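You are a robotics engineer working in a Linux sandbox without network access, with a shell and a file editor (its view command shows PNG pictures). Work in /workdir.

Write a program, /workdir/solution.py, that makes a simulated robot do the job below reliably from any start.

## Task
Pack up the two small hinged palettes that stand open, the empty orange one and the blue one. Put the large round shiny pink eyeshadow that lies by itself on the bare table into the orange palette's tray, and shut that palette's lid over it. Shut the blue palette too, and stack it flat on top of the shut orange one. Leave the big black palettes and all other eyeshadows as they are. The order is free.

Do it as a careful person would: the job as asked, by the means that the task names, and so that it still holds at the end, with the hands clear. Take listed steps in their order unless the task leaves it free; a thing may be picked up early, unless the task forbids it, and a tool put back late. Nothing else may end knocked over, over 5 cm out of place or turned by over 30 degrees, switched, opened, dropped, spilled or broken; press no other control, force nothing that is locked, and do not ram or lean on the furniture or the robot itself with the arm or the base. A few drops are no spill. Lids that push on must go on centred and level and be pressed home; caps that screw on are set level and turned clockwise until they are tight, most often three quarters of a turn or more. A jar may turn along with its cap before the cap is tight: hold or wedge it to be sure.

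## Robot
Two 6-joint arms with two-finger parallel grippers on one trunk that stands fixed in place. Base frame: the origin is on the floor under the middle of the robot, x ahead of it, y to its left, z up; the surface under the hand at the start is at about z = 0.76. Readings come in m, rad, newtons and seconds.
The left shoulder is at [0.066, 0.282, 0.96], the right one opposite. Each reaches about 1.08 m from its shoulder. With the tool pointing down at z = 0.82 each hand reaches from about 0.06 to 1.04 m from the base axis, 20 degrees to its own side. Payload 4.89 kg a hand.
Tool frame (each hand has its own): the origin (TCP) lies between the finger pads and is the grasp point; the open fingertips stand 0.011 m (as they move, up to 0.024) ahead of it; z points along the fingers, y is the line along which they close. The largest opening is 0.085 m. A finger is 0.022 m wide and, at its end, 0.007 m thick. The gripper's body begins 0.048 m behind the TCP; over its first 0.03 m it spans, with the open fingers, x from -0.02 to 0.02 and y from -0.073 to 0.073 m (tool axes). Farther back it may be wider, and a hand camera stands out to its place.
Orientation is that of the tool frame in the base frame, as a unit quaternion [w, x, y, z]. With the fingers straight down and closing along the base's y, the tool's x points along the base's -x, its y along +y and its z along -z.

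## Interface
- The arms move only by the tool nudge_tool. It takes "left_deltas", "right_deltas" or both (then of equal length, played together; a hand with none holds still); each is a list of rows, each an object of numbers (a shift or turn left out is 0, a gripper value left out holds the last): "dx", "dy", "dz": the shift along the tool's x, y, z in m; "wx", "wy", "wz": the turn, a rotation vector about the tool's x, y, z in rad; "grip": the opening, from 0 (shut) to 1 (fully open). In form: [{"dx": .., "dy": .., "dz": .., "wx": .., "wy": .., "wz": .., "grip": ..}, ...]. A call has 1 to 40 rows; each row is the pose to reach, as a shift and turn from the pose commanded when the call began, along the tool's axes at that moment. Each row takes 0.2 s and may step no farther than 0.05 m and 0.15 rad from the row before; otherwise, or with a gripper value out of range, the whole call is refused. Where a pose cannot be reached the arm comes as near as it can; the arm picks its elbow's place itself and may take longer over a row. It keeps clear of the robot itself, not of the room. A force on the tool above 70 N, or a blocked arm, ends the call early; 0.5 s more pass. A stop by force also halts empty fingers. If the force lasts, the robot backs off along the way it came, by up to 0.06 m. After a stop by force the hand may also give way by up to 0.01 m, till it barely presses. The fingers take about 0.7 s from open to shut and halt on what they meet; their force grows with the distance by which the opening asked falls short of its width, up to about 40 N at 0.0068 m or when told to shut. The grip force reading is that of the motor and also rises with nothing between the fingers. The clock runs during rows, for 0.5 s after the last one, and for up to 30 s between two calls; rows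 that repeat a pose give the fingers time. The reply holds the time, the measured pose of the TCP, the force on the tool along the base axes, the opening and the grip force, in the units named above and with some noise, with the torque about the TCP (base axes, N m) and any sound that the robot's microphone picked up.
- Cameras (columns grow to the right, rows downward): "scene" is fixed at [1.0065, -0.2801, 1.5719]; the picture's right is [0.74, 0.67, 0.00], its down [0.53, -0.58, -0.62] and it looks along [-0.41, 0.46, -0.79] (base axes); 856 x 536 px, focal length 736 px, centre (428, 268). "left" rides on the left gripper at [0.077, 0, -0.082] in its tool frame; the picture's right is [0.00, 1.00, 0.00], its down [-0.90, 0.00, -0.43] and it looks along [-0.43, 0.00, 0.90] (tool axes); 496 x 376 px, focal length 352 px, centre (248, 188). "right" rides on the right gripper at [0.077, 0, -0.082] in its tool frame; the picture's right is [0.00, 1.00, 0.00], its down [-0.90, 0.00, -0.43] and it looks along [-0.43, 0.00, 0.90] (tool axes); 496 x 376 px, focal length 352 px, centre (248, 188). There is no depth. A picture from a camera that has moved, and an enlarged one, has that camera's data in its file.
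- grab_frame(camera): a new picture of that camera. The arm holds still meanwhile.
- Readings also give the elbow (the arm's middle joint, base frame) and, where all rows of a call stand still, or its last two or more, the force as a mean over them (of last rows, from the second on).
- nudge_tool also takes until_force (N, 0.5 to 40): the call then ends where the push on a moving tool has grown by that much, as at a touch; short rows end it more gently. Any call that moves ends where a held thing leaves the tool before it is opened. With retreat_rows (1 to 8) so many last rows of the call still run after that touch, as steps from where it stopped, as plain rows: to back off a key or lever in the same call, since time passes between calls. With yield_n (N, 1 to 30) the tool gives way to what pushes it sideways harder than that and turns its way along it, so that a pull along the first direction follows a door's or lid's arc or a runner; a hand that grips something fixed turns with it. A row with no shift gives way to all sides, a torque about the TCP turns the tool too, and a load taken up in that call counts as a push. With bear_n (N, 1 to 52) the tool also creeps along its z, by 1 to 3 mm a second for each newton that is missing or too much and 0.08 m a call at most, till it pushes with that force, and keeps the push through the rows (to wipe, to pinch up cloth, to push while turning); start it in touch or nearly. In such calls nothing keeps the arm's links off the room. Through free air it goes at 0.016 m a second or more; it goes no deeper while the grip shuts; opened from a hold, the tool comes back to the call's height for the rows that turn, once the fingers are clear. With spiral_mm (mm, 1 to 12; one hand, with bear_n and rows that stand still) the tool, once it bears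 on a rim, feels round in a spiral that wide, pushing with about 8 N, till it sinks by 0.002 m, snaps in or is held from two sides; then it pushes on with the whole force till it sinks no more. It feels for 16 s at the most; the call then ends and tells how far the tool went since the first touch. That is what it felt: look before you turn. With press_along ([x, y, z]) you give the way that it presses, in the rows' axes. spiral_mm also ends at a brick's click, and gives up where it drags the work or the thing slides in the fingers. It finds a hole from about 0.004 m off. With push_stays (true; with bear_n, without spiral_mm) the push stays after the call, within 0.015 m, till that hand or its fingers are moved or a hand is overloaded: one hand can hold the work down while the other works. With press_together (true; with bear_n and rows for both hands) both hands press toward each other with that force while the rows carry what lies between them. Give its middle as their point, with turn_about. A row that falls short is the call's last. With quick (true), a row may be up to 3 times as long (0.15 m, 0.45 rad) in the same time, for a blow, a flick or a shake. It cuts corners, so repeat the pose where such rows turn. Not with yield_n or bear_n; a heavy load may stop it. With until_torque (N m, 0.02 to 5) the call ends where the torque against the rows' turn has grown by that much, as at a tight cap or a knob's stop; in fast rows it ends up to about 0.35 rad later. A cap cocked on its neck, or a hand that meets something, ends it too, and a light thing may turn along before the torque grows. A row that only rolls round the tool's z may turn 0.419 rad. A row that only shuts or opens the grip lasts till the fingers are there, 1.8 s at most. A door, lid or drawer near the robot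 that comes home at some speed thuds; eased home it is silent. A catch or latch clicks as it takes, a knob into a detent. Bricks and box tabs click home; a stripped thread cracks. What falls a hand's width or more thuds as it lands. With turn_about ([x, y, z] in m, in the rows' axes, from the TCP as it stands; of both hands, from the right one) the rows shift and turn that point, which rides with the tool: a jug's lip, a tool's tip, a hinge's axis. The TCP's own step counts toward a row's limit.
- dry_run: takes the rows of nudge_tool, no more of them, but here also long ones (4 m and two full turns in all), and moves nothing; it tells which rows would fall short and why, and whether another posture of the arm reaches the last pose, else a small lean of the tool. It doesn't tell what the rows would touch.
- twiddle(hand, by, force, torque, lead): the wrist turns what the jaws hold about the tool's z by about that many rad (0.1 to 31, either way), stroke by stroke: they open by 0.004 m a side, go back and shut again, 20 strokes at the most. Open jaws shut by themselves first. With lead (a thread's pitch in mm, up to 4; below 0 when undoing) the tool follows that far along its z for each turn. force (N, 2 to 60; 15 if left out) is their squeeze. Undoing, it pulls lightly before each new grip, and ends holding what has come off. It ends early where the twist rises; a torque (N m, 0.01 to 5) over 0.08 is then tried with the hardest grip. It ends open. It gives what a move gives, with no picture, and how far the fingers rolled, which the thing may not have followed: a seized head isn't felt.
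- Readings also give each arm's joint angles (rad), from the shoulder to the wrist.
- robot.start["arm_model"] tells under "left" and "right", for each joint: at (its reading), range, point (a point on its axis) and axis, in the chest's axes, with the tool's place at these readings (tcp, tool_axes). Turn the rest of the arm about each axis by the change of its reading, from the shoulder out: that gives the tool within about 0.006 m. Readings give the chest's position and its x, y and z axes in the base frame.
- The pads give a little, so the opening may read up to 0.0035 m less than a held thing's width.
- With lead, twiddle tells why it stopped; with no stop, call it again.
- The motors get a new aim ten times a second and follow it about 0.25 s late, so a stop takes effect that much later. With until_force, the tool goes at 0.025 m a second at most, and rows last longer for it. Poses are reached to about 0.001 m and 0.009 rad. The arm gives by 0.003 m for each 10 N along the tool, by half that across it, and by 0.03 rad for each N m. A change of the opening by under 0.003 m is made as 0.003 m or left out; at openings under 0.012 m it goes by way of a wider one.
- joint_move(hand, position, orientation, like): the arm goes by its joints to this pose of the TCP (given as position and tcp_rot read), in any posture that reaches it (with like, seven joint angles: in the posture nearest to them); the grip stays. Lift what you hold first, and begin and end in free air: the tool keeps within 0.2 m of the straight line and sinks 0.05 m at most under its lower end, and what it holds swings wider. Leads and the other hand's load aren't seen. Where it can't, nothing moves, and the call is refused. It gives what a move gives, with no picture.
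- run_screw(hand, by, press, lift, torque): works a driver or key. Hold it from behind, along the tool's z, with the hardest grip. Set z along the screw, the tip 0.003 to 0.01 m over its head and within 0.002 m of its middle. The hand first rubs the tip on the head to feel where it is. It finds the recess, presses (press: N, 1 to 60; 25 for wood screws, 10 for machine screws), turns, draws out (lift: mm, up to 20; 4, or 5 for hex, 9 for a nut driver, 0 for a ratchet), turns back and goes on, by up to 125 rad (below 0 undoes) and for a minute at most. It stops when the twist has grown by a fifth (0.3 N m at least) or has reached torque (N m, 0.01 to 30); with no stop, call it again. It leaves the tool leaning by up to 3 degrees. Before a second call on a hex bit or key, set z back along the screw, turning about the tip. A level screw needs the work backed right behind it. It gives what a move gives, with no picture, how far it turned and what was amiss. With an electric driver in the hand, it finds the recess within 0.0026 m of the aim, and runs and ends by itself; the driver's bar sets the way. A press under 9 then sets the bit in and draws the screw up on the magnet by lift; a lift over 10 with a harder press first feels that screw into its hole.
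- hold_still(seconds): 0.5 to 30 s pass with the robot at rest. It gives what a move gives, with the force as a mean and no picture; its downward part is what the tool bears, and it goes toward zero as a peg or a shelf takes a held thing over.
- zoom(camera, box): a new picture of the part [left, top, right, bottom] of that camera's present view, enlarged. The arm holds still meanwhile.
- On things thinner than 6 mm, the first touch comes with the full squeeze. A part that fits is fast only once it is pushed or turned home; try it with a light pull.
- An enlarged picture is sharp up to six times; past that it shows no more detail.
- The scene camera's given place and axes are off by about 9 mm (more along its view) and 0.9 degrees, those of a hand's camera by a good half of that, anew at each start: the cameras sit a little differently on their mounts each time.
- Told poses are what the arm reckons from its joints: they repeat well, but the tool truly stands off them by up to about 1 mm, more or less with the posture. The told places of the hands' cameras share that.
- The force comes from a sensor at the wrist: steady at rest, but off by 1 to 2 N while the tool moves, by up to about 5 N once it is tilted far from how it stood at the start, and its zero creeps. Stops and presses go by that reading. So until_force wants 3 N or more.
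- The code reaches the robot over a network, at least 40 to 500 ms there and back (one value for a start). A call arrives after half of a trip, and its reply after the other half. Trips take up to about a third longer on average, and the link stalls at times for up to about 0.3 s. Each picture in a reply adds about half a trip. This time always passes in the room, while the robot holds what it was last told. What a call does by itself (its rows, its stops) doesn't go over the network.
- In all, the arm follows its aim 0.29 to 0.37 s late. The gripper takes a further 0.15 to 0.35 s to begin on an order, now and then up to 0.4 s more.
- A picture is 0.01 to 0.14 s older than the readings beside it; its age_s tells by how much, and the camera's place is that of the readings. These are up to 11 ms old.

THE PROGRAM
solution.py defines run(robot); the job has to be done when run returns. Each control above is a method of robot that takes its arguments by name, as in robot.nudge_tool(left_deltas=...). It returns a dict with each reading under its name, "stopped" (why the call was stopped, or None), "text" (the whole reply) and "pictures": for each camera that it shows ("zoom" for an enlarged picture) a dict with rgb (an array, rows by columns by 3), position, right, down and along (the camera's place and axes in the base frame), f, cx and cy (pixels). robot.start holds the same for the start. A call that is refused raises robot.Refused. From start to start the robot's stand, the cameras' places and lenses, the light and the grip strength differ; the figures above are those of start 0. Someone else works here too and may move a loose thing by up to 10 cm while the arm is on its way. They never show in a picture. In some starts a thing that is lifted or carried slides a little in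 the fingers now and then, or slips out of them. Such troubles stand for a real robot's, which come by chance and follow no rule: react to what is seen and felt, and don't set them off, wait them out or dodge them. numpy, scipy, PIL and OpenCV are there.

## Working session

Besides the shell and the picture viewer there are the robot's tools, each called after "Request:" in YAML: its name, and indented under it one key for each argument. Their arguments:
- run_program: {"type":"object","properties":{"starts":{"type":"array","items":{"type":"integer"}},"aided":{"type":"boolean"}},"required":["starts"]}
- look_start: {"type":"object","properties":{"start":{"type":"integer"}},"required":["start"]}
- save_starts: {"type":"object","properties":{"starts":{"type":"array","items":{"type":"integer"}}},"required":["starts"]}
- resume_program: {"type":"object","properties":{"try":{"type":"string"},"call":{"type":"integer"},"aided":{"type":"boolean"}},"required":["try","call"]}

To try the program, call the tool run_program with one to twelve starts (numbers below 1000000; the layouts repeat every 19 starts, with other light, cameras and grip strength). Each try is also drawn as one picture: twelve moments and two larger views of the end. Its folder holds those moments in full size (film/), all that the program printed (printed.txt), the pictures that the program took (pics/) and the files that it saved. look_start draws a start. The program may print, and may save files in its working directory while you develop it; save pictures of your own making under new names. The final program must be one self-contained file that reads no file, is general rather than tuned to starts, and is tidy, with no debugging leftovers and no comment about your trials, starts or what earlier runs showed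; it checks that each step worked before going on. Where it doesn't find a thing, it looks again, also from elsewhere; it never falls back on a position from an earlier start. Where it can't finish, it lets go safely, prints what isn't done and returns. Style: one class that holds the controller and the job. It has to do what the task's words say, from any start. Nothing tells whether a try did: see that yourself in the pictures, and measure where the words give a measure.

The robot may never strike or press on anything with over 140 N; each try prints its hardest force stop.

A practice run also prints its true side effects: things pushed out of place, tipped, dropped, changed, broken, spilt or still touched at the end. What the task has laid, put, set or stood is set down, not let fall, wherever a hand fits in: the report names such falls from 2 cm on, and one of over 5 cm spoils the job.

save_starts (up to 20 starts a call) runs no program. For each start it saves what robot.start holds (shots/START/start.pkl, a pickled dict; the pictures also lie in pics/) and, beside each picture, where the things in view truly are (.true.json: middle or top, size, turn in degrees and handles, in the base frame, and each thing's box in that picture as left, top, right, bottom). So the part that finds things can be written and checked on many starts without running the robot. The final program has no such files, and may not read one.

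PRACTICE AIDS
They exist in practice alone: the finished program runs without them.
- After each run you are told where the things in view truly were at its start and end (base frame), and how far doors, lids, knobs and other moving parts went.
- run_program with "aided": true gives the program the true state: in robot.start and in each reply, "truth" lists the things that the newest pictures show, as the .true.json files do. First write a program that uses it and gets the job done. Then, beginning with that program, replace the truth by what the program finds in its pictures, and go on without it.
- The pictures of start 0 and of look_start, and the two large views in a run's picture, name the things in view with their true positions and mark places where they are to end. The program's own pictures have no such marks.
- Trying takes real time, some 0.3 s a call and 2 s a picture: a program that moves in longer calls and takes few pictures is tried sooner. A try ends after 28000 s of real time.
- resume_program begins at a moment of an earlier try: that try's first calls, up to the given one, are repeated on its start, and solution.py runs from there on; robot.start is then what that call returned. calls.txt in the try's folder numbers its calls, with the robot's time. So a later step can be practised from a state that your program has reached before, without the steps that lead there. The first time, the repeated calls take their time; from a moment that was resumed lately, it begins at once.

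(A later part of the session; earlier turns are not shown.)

```bash
cd /workdir && wc -l main.py && cat main.py | head -520
```

```text
780 main.py
"""Pack up two hinged eyeshadow palettes with the left arm.

The loose pink pan goes into the orange palette's tray, both lids are pushed
shut, and the blue palette is stacked on the orange one. Things are found by
fitting their outlines to the coloured edges in a picture.

A thing's own frame has x from its front toward its hinge and z up from its foot.
Its pose is [x, y, level, yaw, roll, pitch]; level is its foot's height over the table.
"""
from types import SimpleNamespace

import cv2
import numpy as np
from scipy.optimize import least_squares
from scipy.spatial.transform import Rotation

UP = np.array([0.0, 0.0, 1.0])
TABLE = 0.76
WORKSPACE = np.array([[0.30, -0.38], [1.08, 0.55]])
SURVEY_SPOTS = [(0.62, 0.05, 1.12), (0.55, -0.15, 1.12), (0.74, 0.22, 1.12), (0.45, 0.20, 1.12)]
PARKING_SPOT = (0.38, -0.52, 1.15)
ATTEMPTS = 6

# The hand: how far the fingertips stand ahead of the TCP, and other measures in m.
TIP_SHUT, TIP_PINCH, TIP_OPEN = 0.024, 0.023, 0.014
FINGER_HALF_WIDTH = 0.011
FULL_OPENING = 0.085
CAMERA_AHEAD = 0.077
SAFE_HEIGHT = 0.17
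WRIST_SWING = np.radians(160)

# RGB weights that make a thing brighter than its surroundings.
WARM = np.array([1.0, 0.0, -0.75], np.float32)
COOL = np.array([-1.2, 0.0, 1.0], np.float32)

# half: half sizes; holes: (x, y, half x, half y); symmetry: turn that leaves the outline alike.
PAN = SimpleNamespace(
    name="pink eyeshadow", tint=WARM, half=(0.013, 0.013), top=0.0035,
    holes=[], symmetry=0.0, lid=None)
ORANGE_OPEN = SimpleNamespace(
    name="orange palette", tint=WARM, half=(0.054, 0.054), top=0.011,
    holes=[(0.0, 0.0, 0.046, 0.046)], symmetry=np.pi / 2,
    lid=SimpleNamespace(hinge=(0.065, 0.013), length=0.108, thickness=0.003))
ORANGE_SHUT = SimpleNamespace(
    name="orange palette", tint=WARM, half=(0.055, 0.0545), top=0.014,
    holes=[], symmetry=np.pi / 2, lid=None)
BLUE_OPEN = SimpleNamespace(
    name="blue palette", tint=COOL, half=(0.040, 0.075), top=0.010,
    holes=[(x, y, 0.0168, 0.0163) for x in (-0.0185, 0.0185) for y in (-0.054, -0.018, 0.018, 0.054)],
    symmetry=np.pi, lid=SimpleNamespace(hinge=(0.0425, 0.010), length=0.080, thickness=0.005))
BLUE_SHUT = SimpleNamespace(
    name="blue palette", tint=COOL, half=(0.040, 0.075), top=0.015,
    holes=[], symmetry=np.pi, lid=None)
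TRAY_FLOOR = 0.004


def wrap(angle, period=2 * np.pi):
    """The equivalent of an angle that lies nearest to zero."""
    return (angle + period / 2) % period - period / 2


def heading(yaw):
    return np.array([np.cos(yaw), np.sin(yaw), 0.0])


def turn(rotation_vector):
    return Rotation.from_rotvec(rotation_vector).as_matrix()


def axes_of(pose):
    return turn(pose[3] * UP) @ turn([pose[4], pose[5], 0.0])


def to_base(pose, points):
    return np.asarray(points) @ axes_of(pose).T + pose[:3] + TABLE * UP


def to_thing(pose, points):
    return (np.asarray(points) - pose[:3] - TABLE * UP) @ axes_of(pose)


def project(view, points):
    local = (points - view.eye) @ view.axes
    return local[..., :2] / np.maximum(local[..., 2:], 1e-3) * view.f + view.centre


def sample(image, pixels):
    pixels = np.atleast_2d(pixels).astype(np.float32)
    grid = pixels if pixels.ndim == 3 else pixels[None]
    values = cv2.remap(image, grid, None, cv2.INTER_CUBIC, borderMode=cv2.BORDER_REPLICATE)
    return values if pixels.ndim == 3 else values[0]


def remounted(view, error):
    """The view with its camera shifted and turned by a mounting error."""
    return SimpleNamespace(**{**vars(view), "eye": view.eye + view.axes @ error[:3],
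                              "axes": view.axes @ turn(error[3:])})


class PalettePacker:
    def __init__(self, robot):
        self.robot = robot
        self.reading = robot.start
        self.arm = self.measure_arm(robot.start)
        self.table = TABLE
        self.mount_error = np.zeros(6)
        self.known = {}

    # ------------------------------------------------------------------ the job

    def run(self):
        steps = [("find the orange palette", self.get_ready),
                 ("put the pink eyeshadow into the tray", self.fill_tray),
                 ("shut the orange palette", lambda: self.shut(ORANGE_OPEN, ORANGE_SHUT)),
                 ("shut the blue palette", lambda: self.shut(BLUE_OPEN, BLUE_SHUT)),
                 ("stack the blue palette on the orange one", self.stack)]
        try:
            while steps:
                steps[0][1]()
                steps.pop(0)
            print("Done: both palettes are shut and stacked, with the eyeshadow inside.")
        except (RuntimeError, self.robot.Refused) as trouble:
            print(f"Not done: {'; '.join(name for name, _ in steps)} ({trouble}).")
        self.withdraw()

    def get_ready(self):
        self.park_right_arm()
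        for _ in range(ATTEMPTS):
            if self.calibrate_camera(self.find(ORANGE_OPEN).pose):
                return
        raise RuntimeError("the views of the tray do not agree")

    def fill_tray(self):
        misses = 0
        for _ in range(2 * ATTEMPTS):
            tray = self.find_open(ORANGE_OPEN).pose
            pan = self.find(PAN).pose
            offset = to_thing(tray, to_base(pan, np.zeros(3)))[:2]
            reach = np.abs(offset).max()
            if reach < ORANGE_OPEN.holes[0][2] - PAN.half[0] + 0.001:
                return
            if reach < ORANGE_OPEN.half[0] + PAN.half[0] - 0.002:
                self.sweep_off_rim(tray, offset)
                continue
            beside = abs(offset[1]) > abs(offset[0]) and reach < ORANGE_OPEN.half[0] + 0.035
            yaw = tray[3] + np.pi - (np.pi / 2 if beside else 0.0) + (0.0, 0.0, 0.6, -0.6)[misses % 4]
            if self.pinch_pan(pan, yaw):
                self.lay_pan(tray)
            else:
                misses += 1
            self.rise()
        raise RuntimeError("the eyeshadow does not lie in the tray")

    def pinch_pan(self, pan, yaw):
        """Take the pan by its rim, with the fingertips right down on the table."""
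        self.set_opening(0.038)
        pan = self.home_in(PAN, pan, lambda pose: yaw, TIP_PINCH + 0.035)
        if pan is None:
            return False
        self.move(self.over(pan, TIP_PINCH + 0.008), yaw, step=0.01)
        if self.track(PAN, pan, within=0.004) is None:
            return False
        if not self.lower(0.014) or self.height() > TIP_PINCH + 0.0025:
            return False
        self.table = self.position()[2] - TIP_PINCH
        self.set_opening(0.021)
        if not self.holds(2 * PAN.half[0]):
            self.set_opening(0.038)
        return self.holds(2 * PAN.half[0])

    def lay_pan(self, tray):
        """Carry the pan low over the rim and set it down toward the tray's front, clear of the lid."""
        height = TIP_PINCH + ORANGE_OPEN.top + 0.007
        origin, origin_yaw = self.position()[:2], self.attitude()[0]
        spot = to_base(tray, [-0.020, 0.0, 0.0])
        width = 2 * PAN.half[0]
        if self.carry(origin, origin_yaw, height, width) and self.carry(spot, tray[3] + np.pi, height, width):
            self.lower(0.022)
            if self.height() > TIP_PINCH + TRAY_FLOOR + 0.004:
                print("The eyeshadow met something above the tray's floor; taking it back.")
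                if self.carry(self.position(), self.attitude()[0], height, width) \
                        and self.carry(origin, origin_yaw, height, width):
                    self.lower(0.022)
        self.known[PAN.name] = np.array([*self.position()[:2], 0.0, 0.0, 0.0, 0.0])
        self.set_opening(0.036)

    def sweep_off_rim(self, tray, offset):
        """Brush a pan that rests on the tray's rim to the side on which most of it lies."""
        print("The eyeshadow rests on the rim; brushing it off.")
        outward = np.sign(offset) * (np.abs(offset) == np.abs(offset).max())
        inward = np.abs(offset).max() < ORANGE_OPEN.half[0]
        way = np.array([*(-outward if inward else outward), 0.0]) @ axes_of(tray).T
        centre, yaw = to_base(tray, [*offset, 0.0]), tray[3] + np.pi
        self.set_opening(0.0)
        self.travel(self.over(centre - 0.030 * way, TIP_SHUT + ORANGE_OPEN.top + 0.02), yaw)
        if self.lower(0.019):
            self.move(self.position() + 0.003 * UP, yaw)
        self.move(self.position() + 0.032 * way, yaw, step=0.003, until_force=5)
        self.rise()

    def shut(self, opened, closed):
        """Push the lid over, press it home, and check by eye and by its felt height."""
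        felt_shut = False
        for _ in range(ATTEMPTS):
            seen = self.find_open(opened, closed)
            if seen.shape is closed and felt_shut:
                return
            self.set_opening(0.0)
            if seen.shape is opened:
                self.push_lid(seen)
            else:
                self.travel(self.over(seen.pose, TIP_SHUT + closed.top + 0.02), seen.pose[3] + np.pi)
            felt_shut = self.lower(0.045, force=6) and abs(self.height() - TIP_SHUT - closed.top) < 0.003
            self.rise()
        raise RuntimeError(f"the lid of the {opened.name} does not lie shut")

    def push_lid(self, seen):
        """Come down behind the lid and lead it along its arc with the shut fingertips."""
        lid, yaw = seen.shape.lid, self.wrist_yaw(seen.pose, seen.pose[3] + np.pi)

        def behind(angle, radius):
            point = self.lid_point(lid, angle, radius, 0.0, lid.thickness / 2)
            return to_base(seen.pose, point + [FINGER_HALF_WIDTH, 0.0, TIP_SHUT]) + (self.table - TABLE) * UP

        radius = 0.78 * lid.length
        start = behind(max(seen.lid_angle, np.pi / 2), lid.length) + 0.014 * heading(seen.pose[3])
        start[2] = behind(seen.lid_angle, radius)[2]
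        self.travel(start + 0.035 * UP, yaw)
        if self.move(start, yaw, step=0.005, until_force=4):
            return
        self.move(behind(seen.lid_angle, radius), yaw, step=0.006)
        angles = np.arange(seen.lid_angle, np.radians(15), -np.radians(4))
        self.follow([(behind(a, radius), yaw, self.lean_for(behind(a, radius))) for a in angles])

    def stack(self):
        for _ in range(2 * ATTEMPTS):
            blue = self.find_open(BLUE_SHUT, BLUE_OPEN)
            if blue.shape is BLUE_OPEN:
                self.shut(BLUE_OPEN, BLUE_SHUT)
                continue
            orange = self.find_under(blue)
            offset = to_thing(orange, to_base(blue.pose, np.zeros(3)))
            on_top = self.lies_on_top(blue)
            if on_top and np.linalg.norm(offset[:2]) < 0.008:
                return
            away = np.array([*(blue.pose - orange)[:2], 0.0]) / np.linalg.norm(offset[:2])
            if not on_top and self.crowds(blue.pose, orange):
                print("The blue palette lies against the orange one; sliding it clear.")
                self.slide(blue.pose, away)
            elif self.lean_for(self.over(blue.pose, 0.06)).any():
                print("The blue palette lies too far out to grip; sliding it nearer.")
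                self.slide(blue.pose, -away)
            elif self.grip_palette(blue.pose, ORANGE_SHUT.top if on_top else 0.0):
                self.lay_palette(orange)
            self.rise()
        raise RuntimeError("the blue palette does not lie flat on the orange one")

    @staticmethod
    def lies_on_top(blue):
        return abs(blue.fitted[2] - ORANGE_SHUT.top) < 0.005 and np.linalg.norm(blue.fitted[4:]) < 0.05

    @staticmethod
    def crowds(blue, orange):
        """Whether the blue palette, with room for the fingers, reaches over the orange one."""
        x, y = np.meshgrid(np.linspace(-1, 1, 9), np.linspace(-1, 1, 9))
        area = np.stack([x * (BLUE_SHUT.half[0] + 0.018), y * BLUE_SHUT.half[1], 0 * x], -1)
        inside = np.abs(to_thing(orange, to_base(blue, area))[..., :2]) < ORANGE_SHUT.half[0] + 0.002
        return inside.all(-1).any()

    def slide(self, blue, way):
        """Draw the blue palette over the table with the fingertips pressed on its lid."""
        yaw = self.across(blue)
        self.set_opening(0.0)
        self.travel(self.over(to_base(blue, np.zeros(3)) + 0.015 * way, TIP_SHUT + 0.04), yaw)
        if self.lower(0.03):
            self.move(self.position() + 0.055 * way, yaw, step=0.004, bear_n=6)

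    def grip_palette(self, blue, level):
        """Straddle the blue palette's width, which leaves the open jaws little play."""
        self.set_opening(FULL_OPENING)
        blue = np.array([*blue[:2], level, blue[3], 0.0, 0.0])
        blue = self.home_in(BLUE_SHUT, blue, self.across, level + TIP_OPEN + BLUE_SHUT.top + 0.018)
        if blue is None:
            return False
        grip_height = level + TIP_OPEN + 0.004
        for _ in range(3):
            free_moment = np.array(self.reading["left_moment"])
            self.lower(self.height() - grip_height)
            if self.height() < grip_height + 0.003:
                self.set_opening(0.073)
                if not self.holds(2 * BLUE_SHUT.half[0]):
                    self.set_opening(FULL_OPENING)
                return self.holds(2 * BLUE_SHUT.half[0])
            print("A finger met the blue palette's lid; shifting toward that finger.")
            toward_finger = np.cross(UP, np.array(self.reading["left_moment"]) - free_moment)
            closing = self.tool_axes()[:, 1]
            self.move(self.position() + 0.005 * UP, self.attitude()[0])
            self.move(self.position() + 0.002 * np.sign(toward_finger @ closing) * closing, self.attitude()[0])
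        return False

    def lay_palette(self, orange):
        """Carry the blue palette just above the orange one and set it down, centred and square."""
        height = TIP_OPEN + 0.004 + ORANGE_SHUT.top + 0.010
        width, yaw = 2 * BLUE_SHUT.half[0], self.attitude()[0]
        goal_yaw = yaw + wrap(orange[3] - yaw, np.pi / 2)
        if self.carry(self.position(), yaw, height, width) and self.carry(orange, goal_yaw, height, width):
            self.lower(0.03)
        self.known[BLUE_SHUT.name][:2] = self.position()[:2]
        self.set_opening(FULL_OPENING)
        self.move(self.position() + 0.025 * UP, self.attitude()[0], step=0.008)

    def withdraw(self):
        """Set down whatever is still held, let go, and lift the hand clear."""
        try:
            if any(self.holds(2 * shape.half[0]) for shape in (PAN, BLUE_SHUT)):
                self.lower(max(self.height() - TIP_OPEN, 0.002))
                self.set_opening(min(self.reading["left_grip_width"] + 0.01, FULL_OPENING))
            self.rise(SAFE_HEIGHT + 0.05)
        except (RuntimeError, self.robot.Refused) as trouble:
            print(f"The hand could not be lifted clear ({trouble}).")

    # ------------------------------------------------------------------ looking for things

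    def find(self, *shapes):
        """Get a close view of a thing in any of its shapes, looking elsewhere if need be."""
        for lead in self.leads(shapes):
            yaw = self.view_yaw(shapes[0], lead)
            for swing in (0.0, 1.0):
                seen = self.detect(self.look_at(lead, yaw + swing), shapes, lead)
                if seen and np.linalg.norm((seen.pose - lead)[:2]) > 0.03:
                    seen = self.detect(self.look_at(seen.pose, yaw + swing), shapes, seen.pose)
                if seen:
                    self.known[seen.shape.name] = seen.pose
                    return seen
        raise RuntimeError(f"the {shapes[0].name} is nowhere to be seen")

    def leads(self, shapes):
        """Places worth a close look: the last known one, then what wider views suggest."""
        if shapes[0].name in self.known:
            yield self.known[shapes[0].name]
        for spot in 2 * [None, *SURVEY_SPOTS]:
            if spot is not None:
                self.set_opening(FULL_OPENING)
                self.travel(np.array(spot), np.pi)
            seen = self.detect(self.picture("scene" if spot is None else "left"), shapes, need=0.45)
            if seen:
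                yield seen.pose

    def find_open(self, *shapes):
        """Find a palette and, if it stands open, its hinge's side and its lid's angle."""
        seen = self.find(*shapes)
        if seen.shape.lid:
            views = [seen.view]
            self.place_lid(seen, views)
            facing = seen.pose[3] + np.pi
            for yaw in (facing, facing - 1.0):
                if seen.lid_score < 0.5 or abs(wrap(self.attitude()[0] - seen.pose[3] - np.pi)) > 1.1:
                    views.append(self.look_at(seen.pose, yaw))
                    self.place_lid(seen, views)
            self.known[seen.shape.name] = seen.pose
        return seen

    def find_under(self, blue):
        """The pose of the shut orange palette, which the blue one may partly cover."""
        last = self.known[ORANGE_SHUT.name]
        if np.linalg.norm((blue.pose - last)[:2]) < 0.16:
            for yaw in (blue.pose[3], blue.pose[3] + np.pi / 2):
                view = self.look_at(last, self.wrist_yaw(last, yaw, np.pi))
                seen = self.detect(view, [ORANGE_SHUT], last, cover=blue)
                if seen:
                    self.known[ORANGE_SHUT.name] = seen.pose
                    return seen.pose
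        return self.find(ORANGE_SHUT).pose

    def home_in(self, shape, pose, yaw_for, height):
        """Hover over a thing until it is seen lying still right under the hand; None if it is not."""
        self.travel(self.over(pose, height), yaw_for(pose))
        for _ in range(4):
            self.move(self.over(pose, height), yaw_for(pose))
            last, pose = pose, self.track(shape, pose, within=0.008)
            if pose is None:
                print(f"The {shape.name} is not where it was; looking again.")
                return None
            if max(np.linalg.norm(pose[:2] - other[:2]) for other in (last, self.position())) < 0.0008:
                break
        return pose

    def track(self, shape, pose, within):
        """The thing's pose in a new picture, if it is still near the given one."""
        seen = self.fit(self.picture("left"), shape, pose)
        if seen is None or seen.support < 0.6:
            return None
        found = self.settled(seen, pose[2])
        return found if np.linalg.norm((found - pose)[:2]) < within else None

    def view_yaw(self, shape, pose):
        """Face an open palette's lid, and look at the shut blue palette along its length."""
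        if shape is BLUE_SHUT:
            return self.across(pose)
        if shape is PAN:
            return self.attitude()[0]
        return pose[3] + np.pi if shape.name in self.known else self.wrist_yaw(pose, pose[3], shape.symmetry)

    def look_at(self, pose, yaw, height=SAFE_HEIGHT + 0.01, aside=0.0):
        yaw = self.wrist_yaw(pose, yaw)
        back = 0.33 * (height + 0.07) - CAMERA_AHEAD
        self.set_opening(FULL_OPENING)
        self.travel(self.over(pose, height) + back * heading(yaw) + aside * heading(yaw + np.pi / 2), yaw)
        return self.picture("left")

    def picture(self, camera):
        shot = self.robot.grab_frame(camera=camera)["pictures"][camera]
        view = self.view_of(shot)
        return remounted(view, self.mount_error) if camera == "left" else view

    @staticmethod
    def view_of(shot):
        return SimpleNamespace(
            rgb=cv2.GaussianBlur(np.asarray(shot["rgb"], np.float32), (0, 0), 0.8),
            eye=np.array(shot["position"], float),
            axes=np.column_stack([shot["right"], shot["down"], shot["along"]]),
            f=shot["f"], centre=np.array([shot["cx"], shot["cy"]]) - 0.5)

    def calibrate_camera(self, tray):
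        """Find the hand camera's mounting error from views of the tray from three sides."""
        self.mount_error = np.zeros(6)
        middle = self.wrist_middle(tray)
        sightings = []
        for swing, height, aside in ((-1.7, 0.18, 0.06), (0.0, 0.32, 0.0), (1.7, 0.18, -0.06), (0.9, 0.17, 0.03)):
            seen = self.detect(self.look_at(tray, middle + swing, height, aside), [ORANGE_OPEN], tray)
            sightings += [seen] if seen else []
        if len(sightings) < 3:
            return False
        error, pose, misfit = self.solve_mount(sightings)
        if misfit > 0.8:
            return False
        self.mount_error = error
        seen = SimpleNamespace(shape=ORANGE_OPEN, pose=pose)
        self.place_lid(seen, [remounted(s.view, error) for s in sightings])
        self.known[ORANGE_OPEN.name] = seen.pose
        return True

    # ------------------------------------------------------------------ reading pictures

    @staticmethod
    def solve_mount(sightings):
        """The mounting error and tray pose that suit all views, and the worst view's misfit in pixels."""
        first = sightings[0].pose

        def misfits(x):
            for seen in sightings:
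                yaw = x[8] + np.round((seen.fitted[3] - first[3]) / (np.pi / 2)) * np.pi / 2
                pose = np.array([x[6], x[7], 0.0, yaw, 0.0, 0.0])
                pixels = project(remounted(seen.view, x[:6]), to_base(pose, seen.edges.points))
                yield ((pixels - seen.edges.pixels) * seen.edges.normals).sum(1)

        spread = np.array([0.005] * 3 + [0.01] * 3)
        x = least_squares(lambda x: np.concatenate([*misfits(x), x[:6] / spread]),
                          [0.0] * 6 + [first[0], first[1], first[3]],
                          loss="soft_l1", f_scale=0.4, x_scale=0.01).x
        worst = max(np.median(np.abs(m)) for m in misfits(x))
        return x[:6], np.array([x[6], x[7], 0.0, x[8], 0.0, 0.0]), worst

    def detect(self, view, shapes, near=None, need=0.6, cover=None):
        """The best sighting of any of the shapes in a view, or None."""
        best = None
        for shape in shapes:
            levels = (0.0, ORANGE_SHUT.top) if shape is BLUE_SHUT else (0.0,)
            guesses = [pose for level in levels for pose in self.guesses(view, shape, level, near)]
            for guess in guesses + ([] if near is None else [near]):
                seen = self.fit(view, shape, guess, cover)
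                if seen and seen.support > (best.support if best else need) and self.looks_right(seen, cover):
                    best = seen
        if best:
            level = np.clip(best.fitted[2], 0.0, ORANGE_SHUT.top) if best.shape is BLUE_SHUT else 0.0
            best.pose = self.settled(best, level)
            if near is not None and best.shape.symmetry:
                turns = np.round((near[3] - best.pose[3]) / best.shape.symmetry)
                best.pose[3] += turns * best.shape.symmetry
        return best

    def guesses(self, view, shape, level, near):
        """Likely poses: where the outline matches the edges of the picture, seen as from above."""
        cell = 0.0015
        low, high = WORKSPACE if near is None else (near[:2] - 0.19, near[:2] + 0.19)
        x, y = np.meshgrid(np.arange(low[0], high[0], cell), np.arange(low[1], high[1], cell))
        pixels = project(view, np.stack([x, y, np.full_like(x, TABLE + level + shape.top)], -1))
        image = view.rgb @ shape.tint
        image = cv2.GaussianBlur(image, (0, 0), 0.5 * cell * view.f / (view.eye[2] - TABLE))
        plan = cv2.GaussianBlur(sample(image, pixels), (0, 0), 1.0)
        slopes = np.array([cv2.Sobel(plan, cv2.CV_32F, *d) / 8 for d in ((1, 0), (0, 1))])
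        slopes *= self.in_picture(view, pixels) / (np.hypot(*slopes) + 5)
        points, inward = self.outline(shape)
        size = int(np.hypot(*shape.half) / cell) + 2
        score, yaws = np.zeros_like(plan), np.zeros_like(plan)
        for yaw in np.arange(0, shape.symmetry or 0.01, np.radians(4)):
            columns, rows = np.round(points @ turn(yaw * UP).T / cell).astype(int).T[:2] + size
            match = 0
            for slope, weights in zip(slopes, (inward @ turn(yaw * UP).T).T):
                kernel = np.zeros((2 * size + 1,) * 2, np.float32)
                np.add.at(kernel, (rows, columns), weights / len(points))
                match = match + cv2.filter2D(slope, -1, kernel, borderType=cv2.BORDER_CONSTANT)
            yaws[match > score] = yaw
            score = np.maximum(score, match)
        peaks = np.argwhere((score == cv2.dilate(score, np.ones((13, 13)))) & (score > 0.12))
        peaks = sorted(map(tuple, peaks), key=lambda at: -score[at])[:12 if shape is PAN else 3]
        return [np.array([x[at], y[at], level, yaws[at], 0.0, 0.0]) for at in peaks]

    @staticmethod
    def outline(shape, eye=None):
        """Points on a shape's edges, each with the way into the coloured face.

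        Where a side shows to the eye, the silhouette runs along its foot and not its top."""
        if shape is PAN:
            inward = -np.array([heading(a) for a in np.linspace(0, 2 * np.pi, 40, endpoint=False)])
            return -shape.half[0] * inward + shape.top * UP, inward
        points, inward = [], []
        for (x, y, *half), sign in [((0.0, 0.0, *shape.half), -1)] + [(hole, 1) for hole in shape.holes]:
            for axis, side in ((0, -1), (0, 1), (1, -1), (1, 1)):
                out, along = side * np.eye(3)[axis], np.eye(3)[1 - axis]
```

```bash
cd /workdir && cat tmp/off.py tmp/t_scene.py tmp/mont.py; ls runs tmp
```

```text
import sys,pickle,glob,time,numpy as np
sys.path.insert(0,'/workdir')
from types import SimpleNamespace as NS
import main as M
from main import *
np.set_printoptions(precision=2,suppress=True,linewidth=200)
def packer(): return PalettePacker(NS(start=pickle.load(open('/workdir/shots/0/start.pkl','rb'))))
PN='round salmon metallic eyeshadow'; OR='nine-pan palette'; BL='ocean palette'
from off import *
import json
p=packer(); print(p.arm)
for i in range(19):
    d=pickle.load(open(f'/workdir/shots/{i}/start.pkl','rb')); v=p.view_of(d['pictures']['scene'])
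    T={t['name']:t for t in json.load(open(f'/workdir/shots/{i}/pics/000_scene.true.json'))['things'] if 'centre' in t}
    out=[]; t0=time.time()
    for sh,n in ((PAN,PN),(ORANGE_OPEN,OR),(BLUE_OPEN,BL)):
        s=p.detect(v,[sh],need=0.3)
        out.append('none' if not s else f"{s.support:.2f} {1000*np.linalg.norm(s.pose[:2]-T[n]['centre'][:2]):4.0f}mm z{s.fitted[2]*1000:3.0f} {np.degrees(s.pose[3]):3.0f}")
    print(i,' | '.join(out),f'{time.time()-t0:.1f}s')
import sys
from PIL import Image
out=sys.argv[1]; cols=int(sys.argv[2]); fs=sys.argv[3:]
ims=[Image.open(f).convert('RGB') for f in fs]
w=max(i.width for i in ims); h=max(i.height for i in ims)
W=Image.new('RGB',(w*cols,h*((len(ims)+cols-1)//cols)))
for j,i in enumerate(ims): W.paste(i,(w*(j%cols),h*(j//cols)))
W.save(out)
runs:
002_start1
003_start0
004_start0
005_start0
006_start0
007_start0
008_start1
008_start2
008_start3
008_start4
008_start5
008_start6
008_start7
008_start8
009_start10
009_start11
009_start12
009_start2
009_start3
009_start4
009_start5
009_start7
009_start8
009_start9

tmp:
base.py
e1.py
e2.py
e3.py
e4.py
e5.py
e6.py
hdr.py
m.png
m2.png
mont.py
off.py
rect.py
sc0.png
sc1.png
sc2.png
t_scene.py
```

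```bash
cd /workdir && sed -n 520,800p main.py
```

```text
                out, along = side * np.eye(3)[axis], np.eye(3)[1 - axis]
                shows = sign < 0 and eye is not None and eye @ out > half[axis]
                middle = np.array([x, y, 0.0 if shows else shape.top]) + half[axis] * out
                span = half[1 - axis] - 0.004
                steps = np.linspace(-span, span, int(span / (0.0015 if sign < 0 or len(shape.holes) == 1 else 0.003)))
                points += [middle + step * along for step in steps]
                inward += [sign * out] * len(steps)
        return np.array(points), np.array(inward)

    @staticmethod
    def in_picture(view, pixels):
        return ((pixels > 3) & (pixels < np.array(view.rgb.shape[1::-1]) - 4)).all(-1)

    def in_sight(self, view, pixels, cover):
        """Which pixels lie in the picture and are not hidden by the covering thing."""
        free = self.in_picture(view, pixels)
        if cover:
            (x, y), top = np.add(cover.shape.half, 0.003), cover.shape.top
            corners = [(i, j, k) for i in (-x, x) for j in (-y, y) for k in (0.0, top)]
            hull = cv2.convexHull(project(view, to_base(cover.fitted, corners)).astype(np.float32))
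            free &= [cv2.pointPolygonTest(hull, tuple(map(float, p)), False) < 0 for p in pixels]
        return free

    def edges(self, view, image, shape, pose, reach, cover):
        """For each visible point of the outline, the strongest edge within reach (m) across it."""
        points, inward = self.outline(shape, to_thing(pose, view.eye))
        pixels = project(view, to_base(pose, points))
        free = self.in_sight(view, pixels, cover)
        if free.mean() < (0.3 if cover else 0.5):
            return None
        points, inward, pixels = points[free], inward[free], pixels[free]
        along = project(view, to_base(pose, points + 0.001 * np.cross(UP, inward))) - pixels
        across = project(view, to_base(pose, points + 0.001 * inward)) - pixels
        scale = np.linalg.norm(along, axis=1).mean() / 0.001
        along /= np.linalg.norm(along, axis=1, keepdims=True)
        normals = across - along * (across * along).sum(1, keepdims=True)
        normals /= np.linalg.norm(normals, axis=1, keepdims=True)
        count = int(4 * max(reach * scale, 2.5))
        steps = np.arange(-count - 4, count + 5) / 4
        lines = pixels[:, None] + steps[:, None] * normals[:, None]
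        profile = sum(sample(image, lines + k * along[:, None]) for k in (-1, 0, 1)) / 3
        rise = profile[:, 8:] - profile[:, :-8]
        best = (rise * (1 - 0.4 * (4 * steps[4:-4] / count) ** 2)).argmax(1)
        shifts, strength = steps[4:-4][best], rise[np.arange(len(best)), best]
        sharp = strength > 6
        return SimpleNamespace(
            points=points[sharp], normals=normals[sharp], pixels=(pixels + shifts[:, None] * normals)[sharp],
            support=np.mean(sharp & (np.abs(shifts) <= max(1.0, 0.0007 * scale))))

    def fit(self, view, shape, guess, cover=None):
        """Draw a guessed pose onto the edges; support is the share of the outline that has one."""
        image = view.rgb @ shape.tint
        spread = np.array([1.0, 1.0, 0.005, 1.0, 0.02, 0.02]) * (4 if shape is BLUE_SHUT else 1)
        pose = guess
        for reach in (0.005, 0.003, 0.002, 0.002, None):
            edges = self.edges(view, image, shape, pose, reach or 0.002, cover)
            if edges is None or len(edges.points) < 12:
                return None
            if reach:
                def misfit(pose):
                    gaps = project(view, to_base(pose, edges.points)) - edges.pixels
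                    return np.concatenate([(gaps * edges.normals).sum(1), (pose - guess) / spread])
                pose = least_squares(misfit, pose, loss="soft_l1", f_scale=0.5, x_scale=0.01, max_nfev=12).x
        return SimpleNamespace(shape=shape, view=view, fitted=pose, edges=edges, support=edges.support)

    @staticmethod
    def settled(seen, level):
        """A fitted pose, slid along the line of sight until it lies flat at a given level."""
        ray = to_base(seen.fitted, seen.shape.top * UP) - seen.view.eye
        centre = seen.view.eye + ray * (TABLE + level + seen.shape.top - seen.view.eye[2]) / ray[2]
        return np.array([centre[0], centre[1], level, seen.fitted[3], 0.0, 0.0])

    def looks_right(self, seen, cover):
        """Check what the outline cannot tell: a lid is of one colour, the pan is pink and alone."""
        shape, view = seen.shape, seen.view
        if abs(seen.fitted[2]) > 0.1 * (view.eye[2] - TABLE):
            return False
        if shape.holes:
            return True

        def colours(points):
            pixels = project(view, to_base(seen.fitted, points))
            return sample(view.rgb, pixels)[self.in_sight(view, pixels, cover)]

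        points, inward = self.outline(shape)
        face = colours(np.vstack([points * [k, k, 1] for k in (0.2, 0.4, 0.6, 0.8)]))
        border, around = colours(points + 0.002 * inward), colours(points - 0.006 * inward)
        if min(len(face), len(border), len(around)) == 0:
            return False
        inner, outer = np.median(border @ shape.tint), np.median(around @ shape.tint)
        if inner - outer < 20 or np.mean(face @ shape.tint > (inner + outer) / 2) < 0.7:
            return False
        if shape is not PAN:
            return True
        red, green, blue = np.median(face, axis=0)
        ground = colours(np.vstack([points - k * inward for k in (0.004, 0.009, 0.015)]))
        busy = np.mean(ground @ WARM > (inner + outer) / 2)
        return red > 1.08 * green and 0.55 * green < blue < 1.05 * green and green > 0.4 * red and busy < 0.3

    @staticmethod
    def lid_point(lid, angle, radius, side, back):
        """A point of the lid in the palette's frame: out from the hinge, along it, and off its back."""
        cos, sin = np.cos(angle), np.sin(angle)
        return np.stack(np.broadcast_arrays(lid.hinge[0] - radius * cos + back * sin, side,
                                            lid.hinge[1] + radius * sin + back * cos), -1)

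    def place_lid(self, seen, views):
        """Turn a sighting so that its x points to the hinge, and give it its lid's angle."""
        shape, lid = seen.shape, seen.shape.lid
        across, up = np.linspace(-0.9, 0.9, 20) * shape.half[1], np.linspace(0.35, 0.95, 10) * lid.length
        images = [view.rgb @ shape.tint for view in views]

        def border(angle, margin):
            width = shape.half[1] + margin
            return np.vstack([self.lid_point(lid, angle, lid.length + margin, across, 0.0),
                              self.lid_point(lid, angle, up, width, 0.0), self.lid_point(lid, angle, up, -width, 0.0)])

        options = []
        for yaw in seen.pose[3] + np.arange(0, 2 * np.pi - 0.01, shape.symmetry):
            pose = np.array([*seen.pose[:3], yaw, 0.0, 0.0])
            for angle in np.radians(np.arange(45, 151, 1.5)):
                contrasts = []
                for view, image in zip(views, images):
                    inner, outer = (project(view, to_base(pose, border(angle, m))) for m in (-0.002, 0.006))
                    contrasts.append(np.tanh((sample(image, inner) - sample(image, outer)) / 30)
                                     * self.in_picture(view, outer))
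                options.append((np.mean(contrasts), angle, pose))
        seen.lid_score, seen.lid_angle, seen.pose = max(options, key=lambda option: option[0])

    # ------------------------------------------------------------------ moving

    @staticmethod
    def measure_arm(start):
        """The left arm's measures that bound its reach."""
        model = start["arm_model"]["left"]
        point, axis = np.array(model["point"]), np.array(model["axis"][1])

        def in_plane(link):
            return np.linalg.norm(link - (link @ axis) * axis)

        return SimpleNamespace(
            base=point[0] + start["chest position"], offset=abs((model["tcp"] - point[0]) @ axis),
            span=in_plane(point[3] - point[1]) + in_plane(point[4] - point[3]),
            wrist=abs(np.cross(axis, model["tool_axes"][2]) @ (model["tcp"] - point[4])),
            hand=abs((model["tcp"] - point[4]) @ model["tool_axes"][2]))

    def position(self):
        return np.array(self.reading["left_position"])

    def tool_axes(self, hand="left"):
        return Rotation.from_quat(np.roll(self.reading[f"{hand}_tcp_rot"], -1)).as_matrix()

    def height(self):
        return self.position()[2] - self.table

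    def over(self, place, height):
        return np.array([place[0], place[1], self.table + height])

    def attitude(self):
        """The hand's yaw (toward its camera) and its lean from straight down (a rotation vector)."""
        axes = self.tool_axes()
        lean = np.cross(-UP, axes[:, 2])
        lean *= np.arccos(np.clip(-axes[2, 2], -1, 1)) / max(np.linalg.norm(lean), 1e-9)
        x, y, _ = turn(-lean) @ axes[:, 0]
        middle = self.wrist_middle(self.position())
        return middle + wrap(np.arctan2(y, x) - middle), lean

    def wrist_middle(self, place):
        """The yaw at which the wrist is in the middle of its range, with the hand over a place."""
        x, y = place[:2] - self.arm.base[:2]
        return np.pi + np.arctan2(y, x) + np.arcsin(min(self.arm.offset / np.hypot(x, y), 1.0))

    def wrist_yaw(self, place, yaw, period=2 * np.pi):
        """The equivalent of a yaw that suits the wrist best over a place."""
        middle = self.wrist_middle(place)
        return middle + np.clip(wrap(yaw - middle, period), -WRIST_SWING, WRIST_SWING)

    def across(self, pose):
        """The yaw at which the jaws close across a palette, from its front to its hinge."""
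        return self.wrist_yaw(pose, pose[3] + np.pi / 2, np.pi)

    def lean_for(self, goal):
        """The least outward lean with which the arm reaches a point."""
        arm = self.arm
        out = np.sqrt(max(np.sum((goal - arm.base)[:2] ** 2) - arm.offset ** 2, 0.0))
        for lean in np.arange(0.0, 0.6, 0.02):
            cos, sin = np.cos(lean), np.sin(lean)
            wrist = (out - arm.hand * sin - arm.wrist * cos, goal[2] - arm.base[2] + arm.hand * cos - arm.wrist * sin)
            if np.hypot(*wrist) < arm.span - 0.012:
                break
        return lean * heading(self.wrist_middle(goal) + np.pi / 2)

    def follow(self, poses, **options):
        """Lead the left hand through poses (point, yaw, lean); tells whether it was stopped."""
        start, axes = self.position(), self.tool_axes()
        rows = []
        for point, yaw, lean in poses + ([] if options else poses[-1:]):
            goal = turn(lean) @ np.column_stack([heading(yaw), -heading(yaw + np.pi / 2), -UP])
            change = [*((point - start) @ axes), *Rotation.from_matrix(axes.T @ goal).as_rotvec()]
            rows.append(dict(zip(("dx", "dy", "dz", "wx", "wy", "wz"), map(float, change))))
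        self.reading = self.robot.nudge_tool(left_deltas=rows, **options)
        return bool(self.reading["stopped"])

    def move(self, goal, yaw, step=0.035, **options):
        """Move in a straight line; tells whether the hand was stopped."""
        start, (start_yaw, start_lean) = self.position(), self.attitude()
        shift, swing, tip = goal - start, self.wrist_yaw(goal, yaw) - start_yaw, self.lean_for(goal) - start_lean
        rows = max(np.linalg.norm(shift) / step, (abs(swing) + np.linalg.norm(tip)) / 0.12)
        shares = np.linspace(0, 1, int(rows) + 2)[1:]
        for first in range(0, len(shares), 39):
            poses = [(start + s * shift, start_yaw + s * swing, start_lean + s * tip) for s in shares[first:first + 39]]
            if self.follow(poses, **options):
                return True
        return False

    def travel(self, goal, yaw):
        """Go to a point with the empty hand, passing above everything on the table."""
        safe = self.table + SAFE_HEIGHT
        swing = self.wrist_yaw(goal, yaw) - self.attitude()[0]
        if np.linalg.norm(goal - self.position()) < 0.002 and abs(swing) < 0.02:
            return
        self.rise()
        if self.move(np.array([goal[0], goal[1], max(goal[2], safe)]), yaw) \
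                or (goal[2] < safe and self.move(goal, yaw, step=0.02)):
            raise RuntimeError(f"the arm was held up: {self.reading['stopped']}")

    def rise(self, height=SAFE_HEIGHT):
        if self.height() < height - 0.005:
            self.move(self.over(self.position(), height), self.attitude()[0], step=0.025)

    def lower(self, depth, force=4):
        """Go straight down until the hand meets something; tells whether it did."""
        return self.move(self.position() - depth * UP, self.attitude()[0], step=0.002, until_force=force)

    def carry(self, place, yaw, height, width):
        """Move a held thing slowly; tells whether it is still held."""
        step = 0.005 if np.linalg.norm(place[:2] - self.position()[:2]) < 0.01 else 0.015
        if self.move(self.over(place, height), yaw, step=step) or not self.holds(width):
            print("The grip was lost on the way; looking again.")
            return False
        return True

    def set_opening(self, opening):
        if abs(self.reading["left_grip_width"] - opening) > 0.002:
            self.reading = self.robot.nudge_tool(left_deltas=[{"grip": opening / FULL_OPENING}])

    def holds(self, width):
        return abs(self.reading["left_grip_width"] - width) < 0.003 and self.reading["left_gripper_force"] > 5

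    def park_right_arm(self):
        """Take the idle arm up and back, out of the way of the other and of the cameras."""
        shift = (np.array(PARKING_SPOT) - self.reading["right_position"]) @ self.tool_axes("right")
        shares = np.linspace(0, 1, int(np.linalg.norm(shift) / 0.035) + 2)[1:]
        rows = [dict(zip(("dx", "dy", "dz"), map(float, share * shift))) for share in shares]
        self.reading = self.robot.nudge_tool(right_deltas=rows)
        if self.reading["stopped"]:
            raise RuntimeError(f"the right arm was held up: {self.reading['stopped']}")


def run(robot):
    PalettePacker(robot).run()
```

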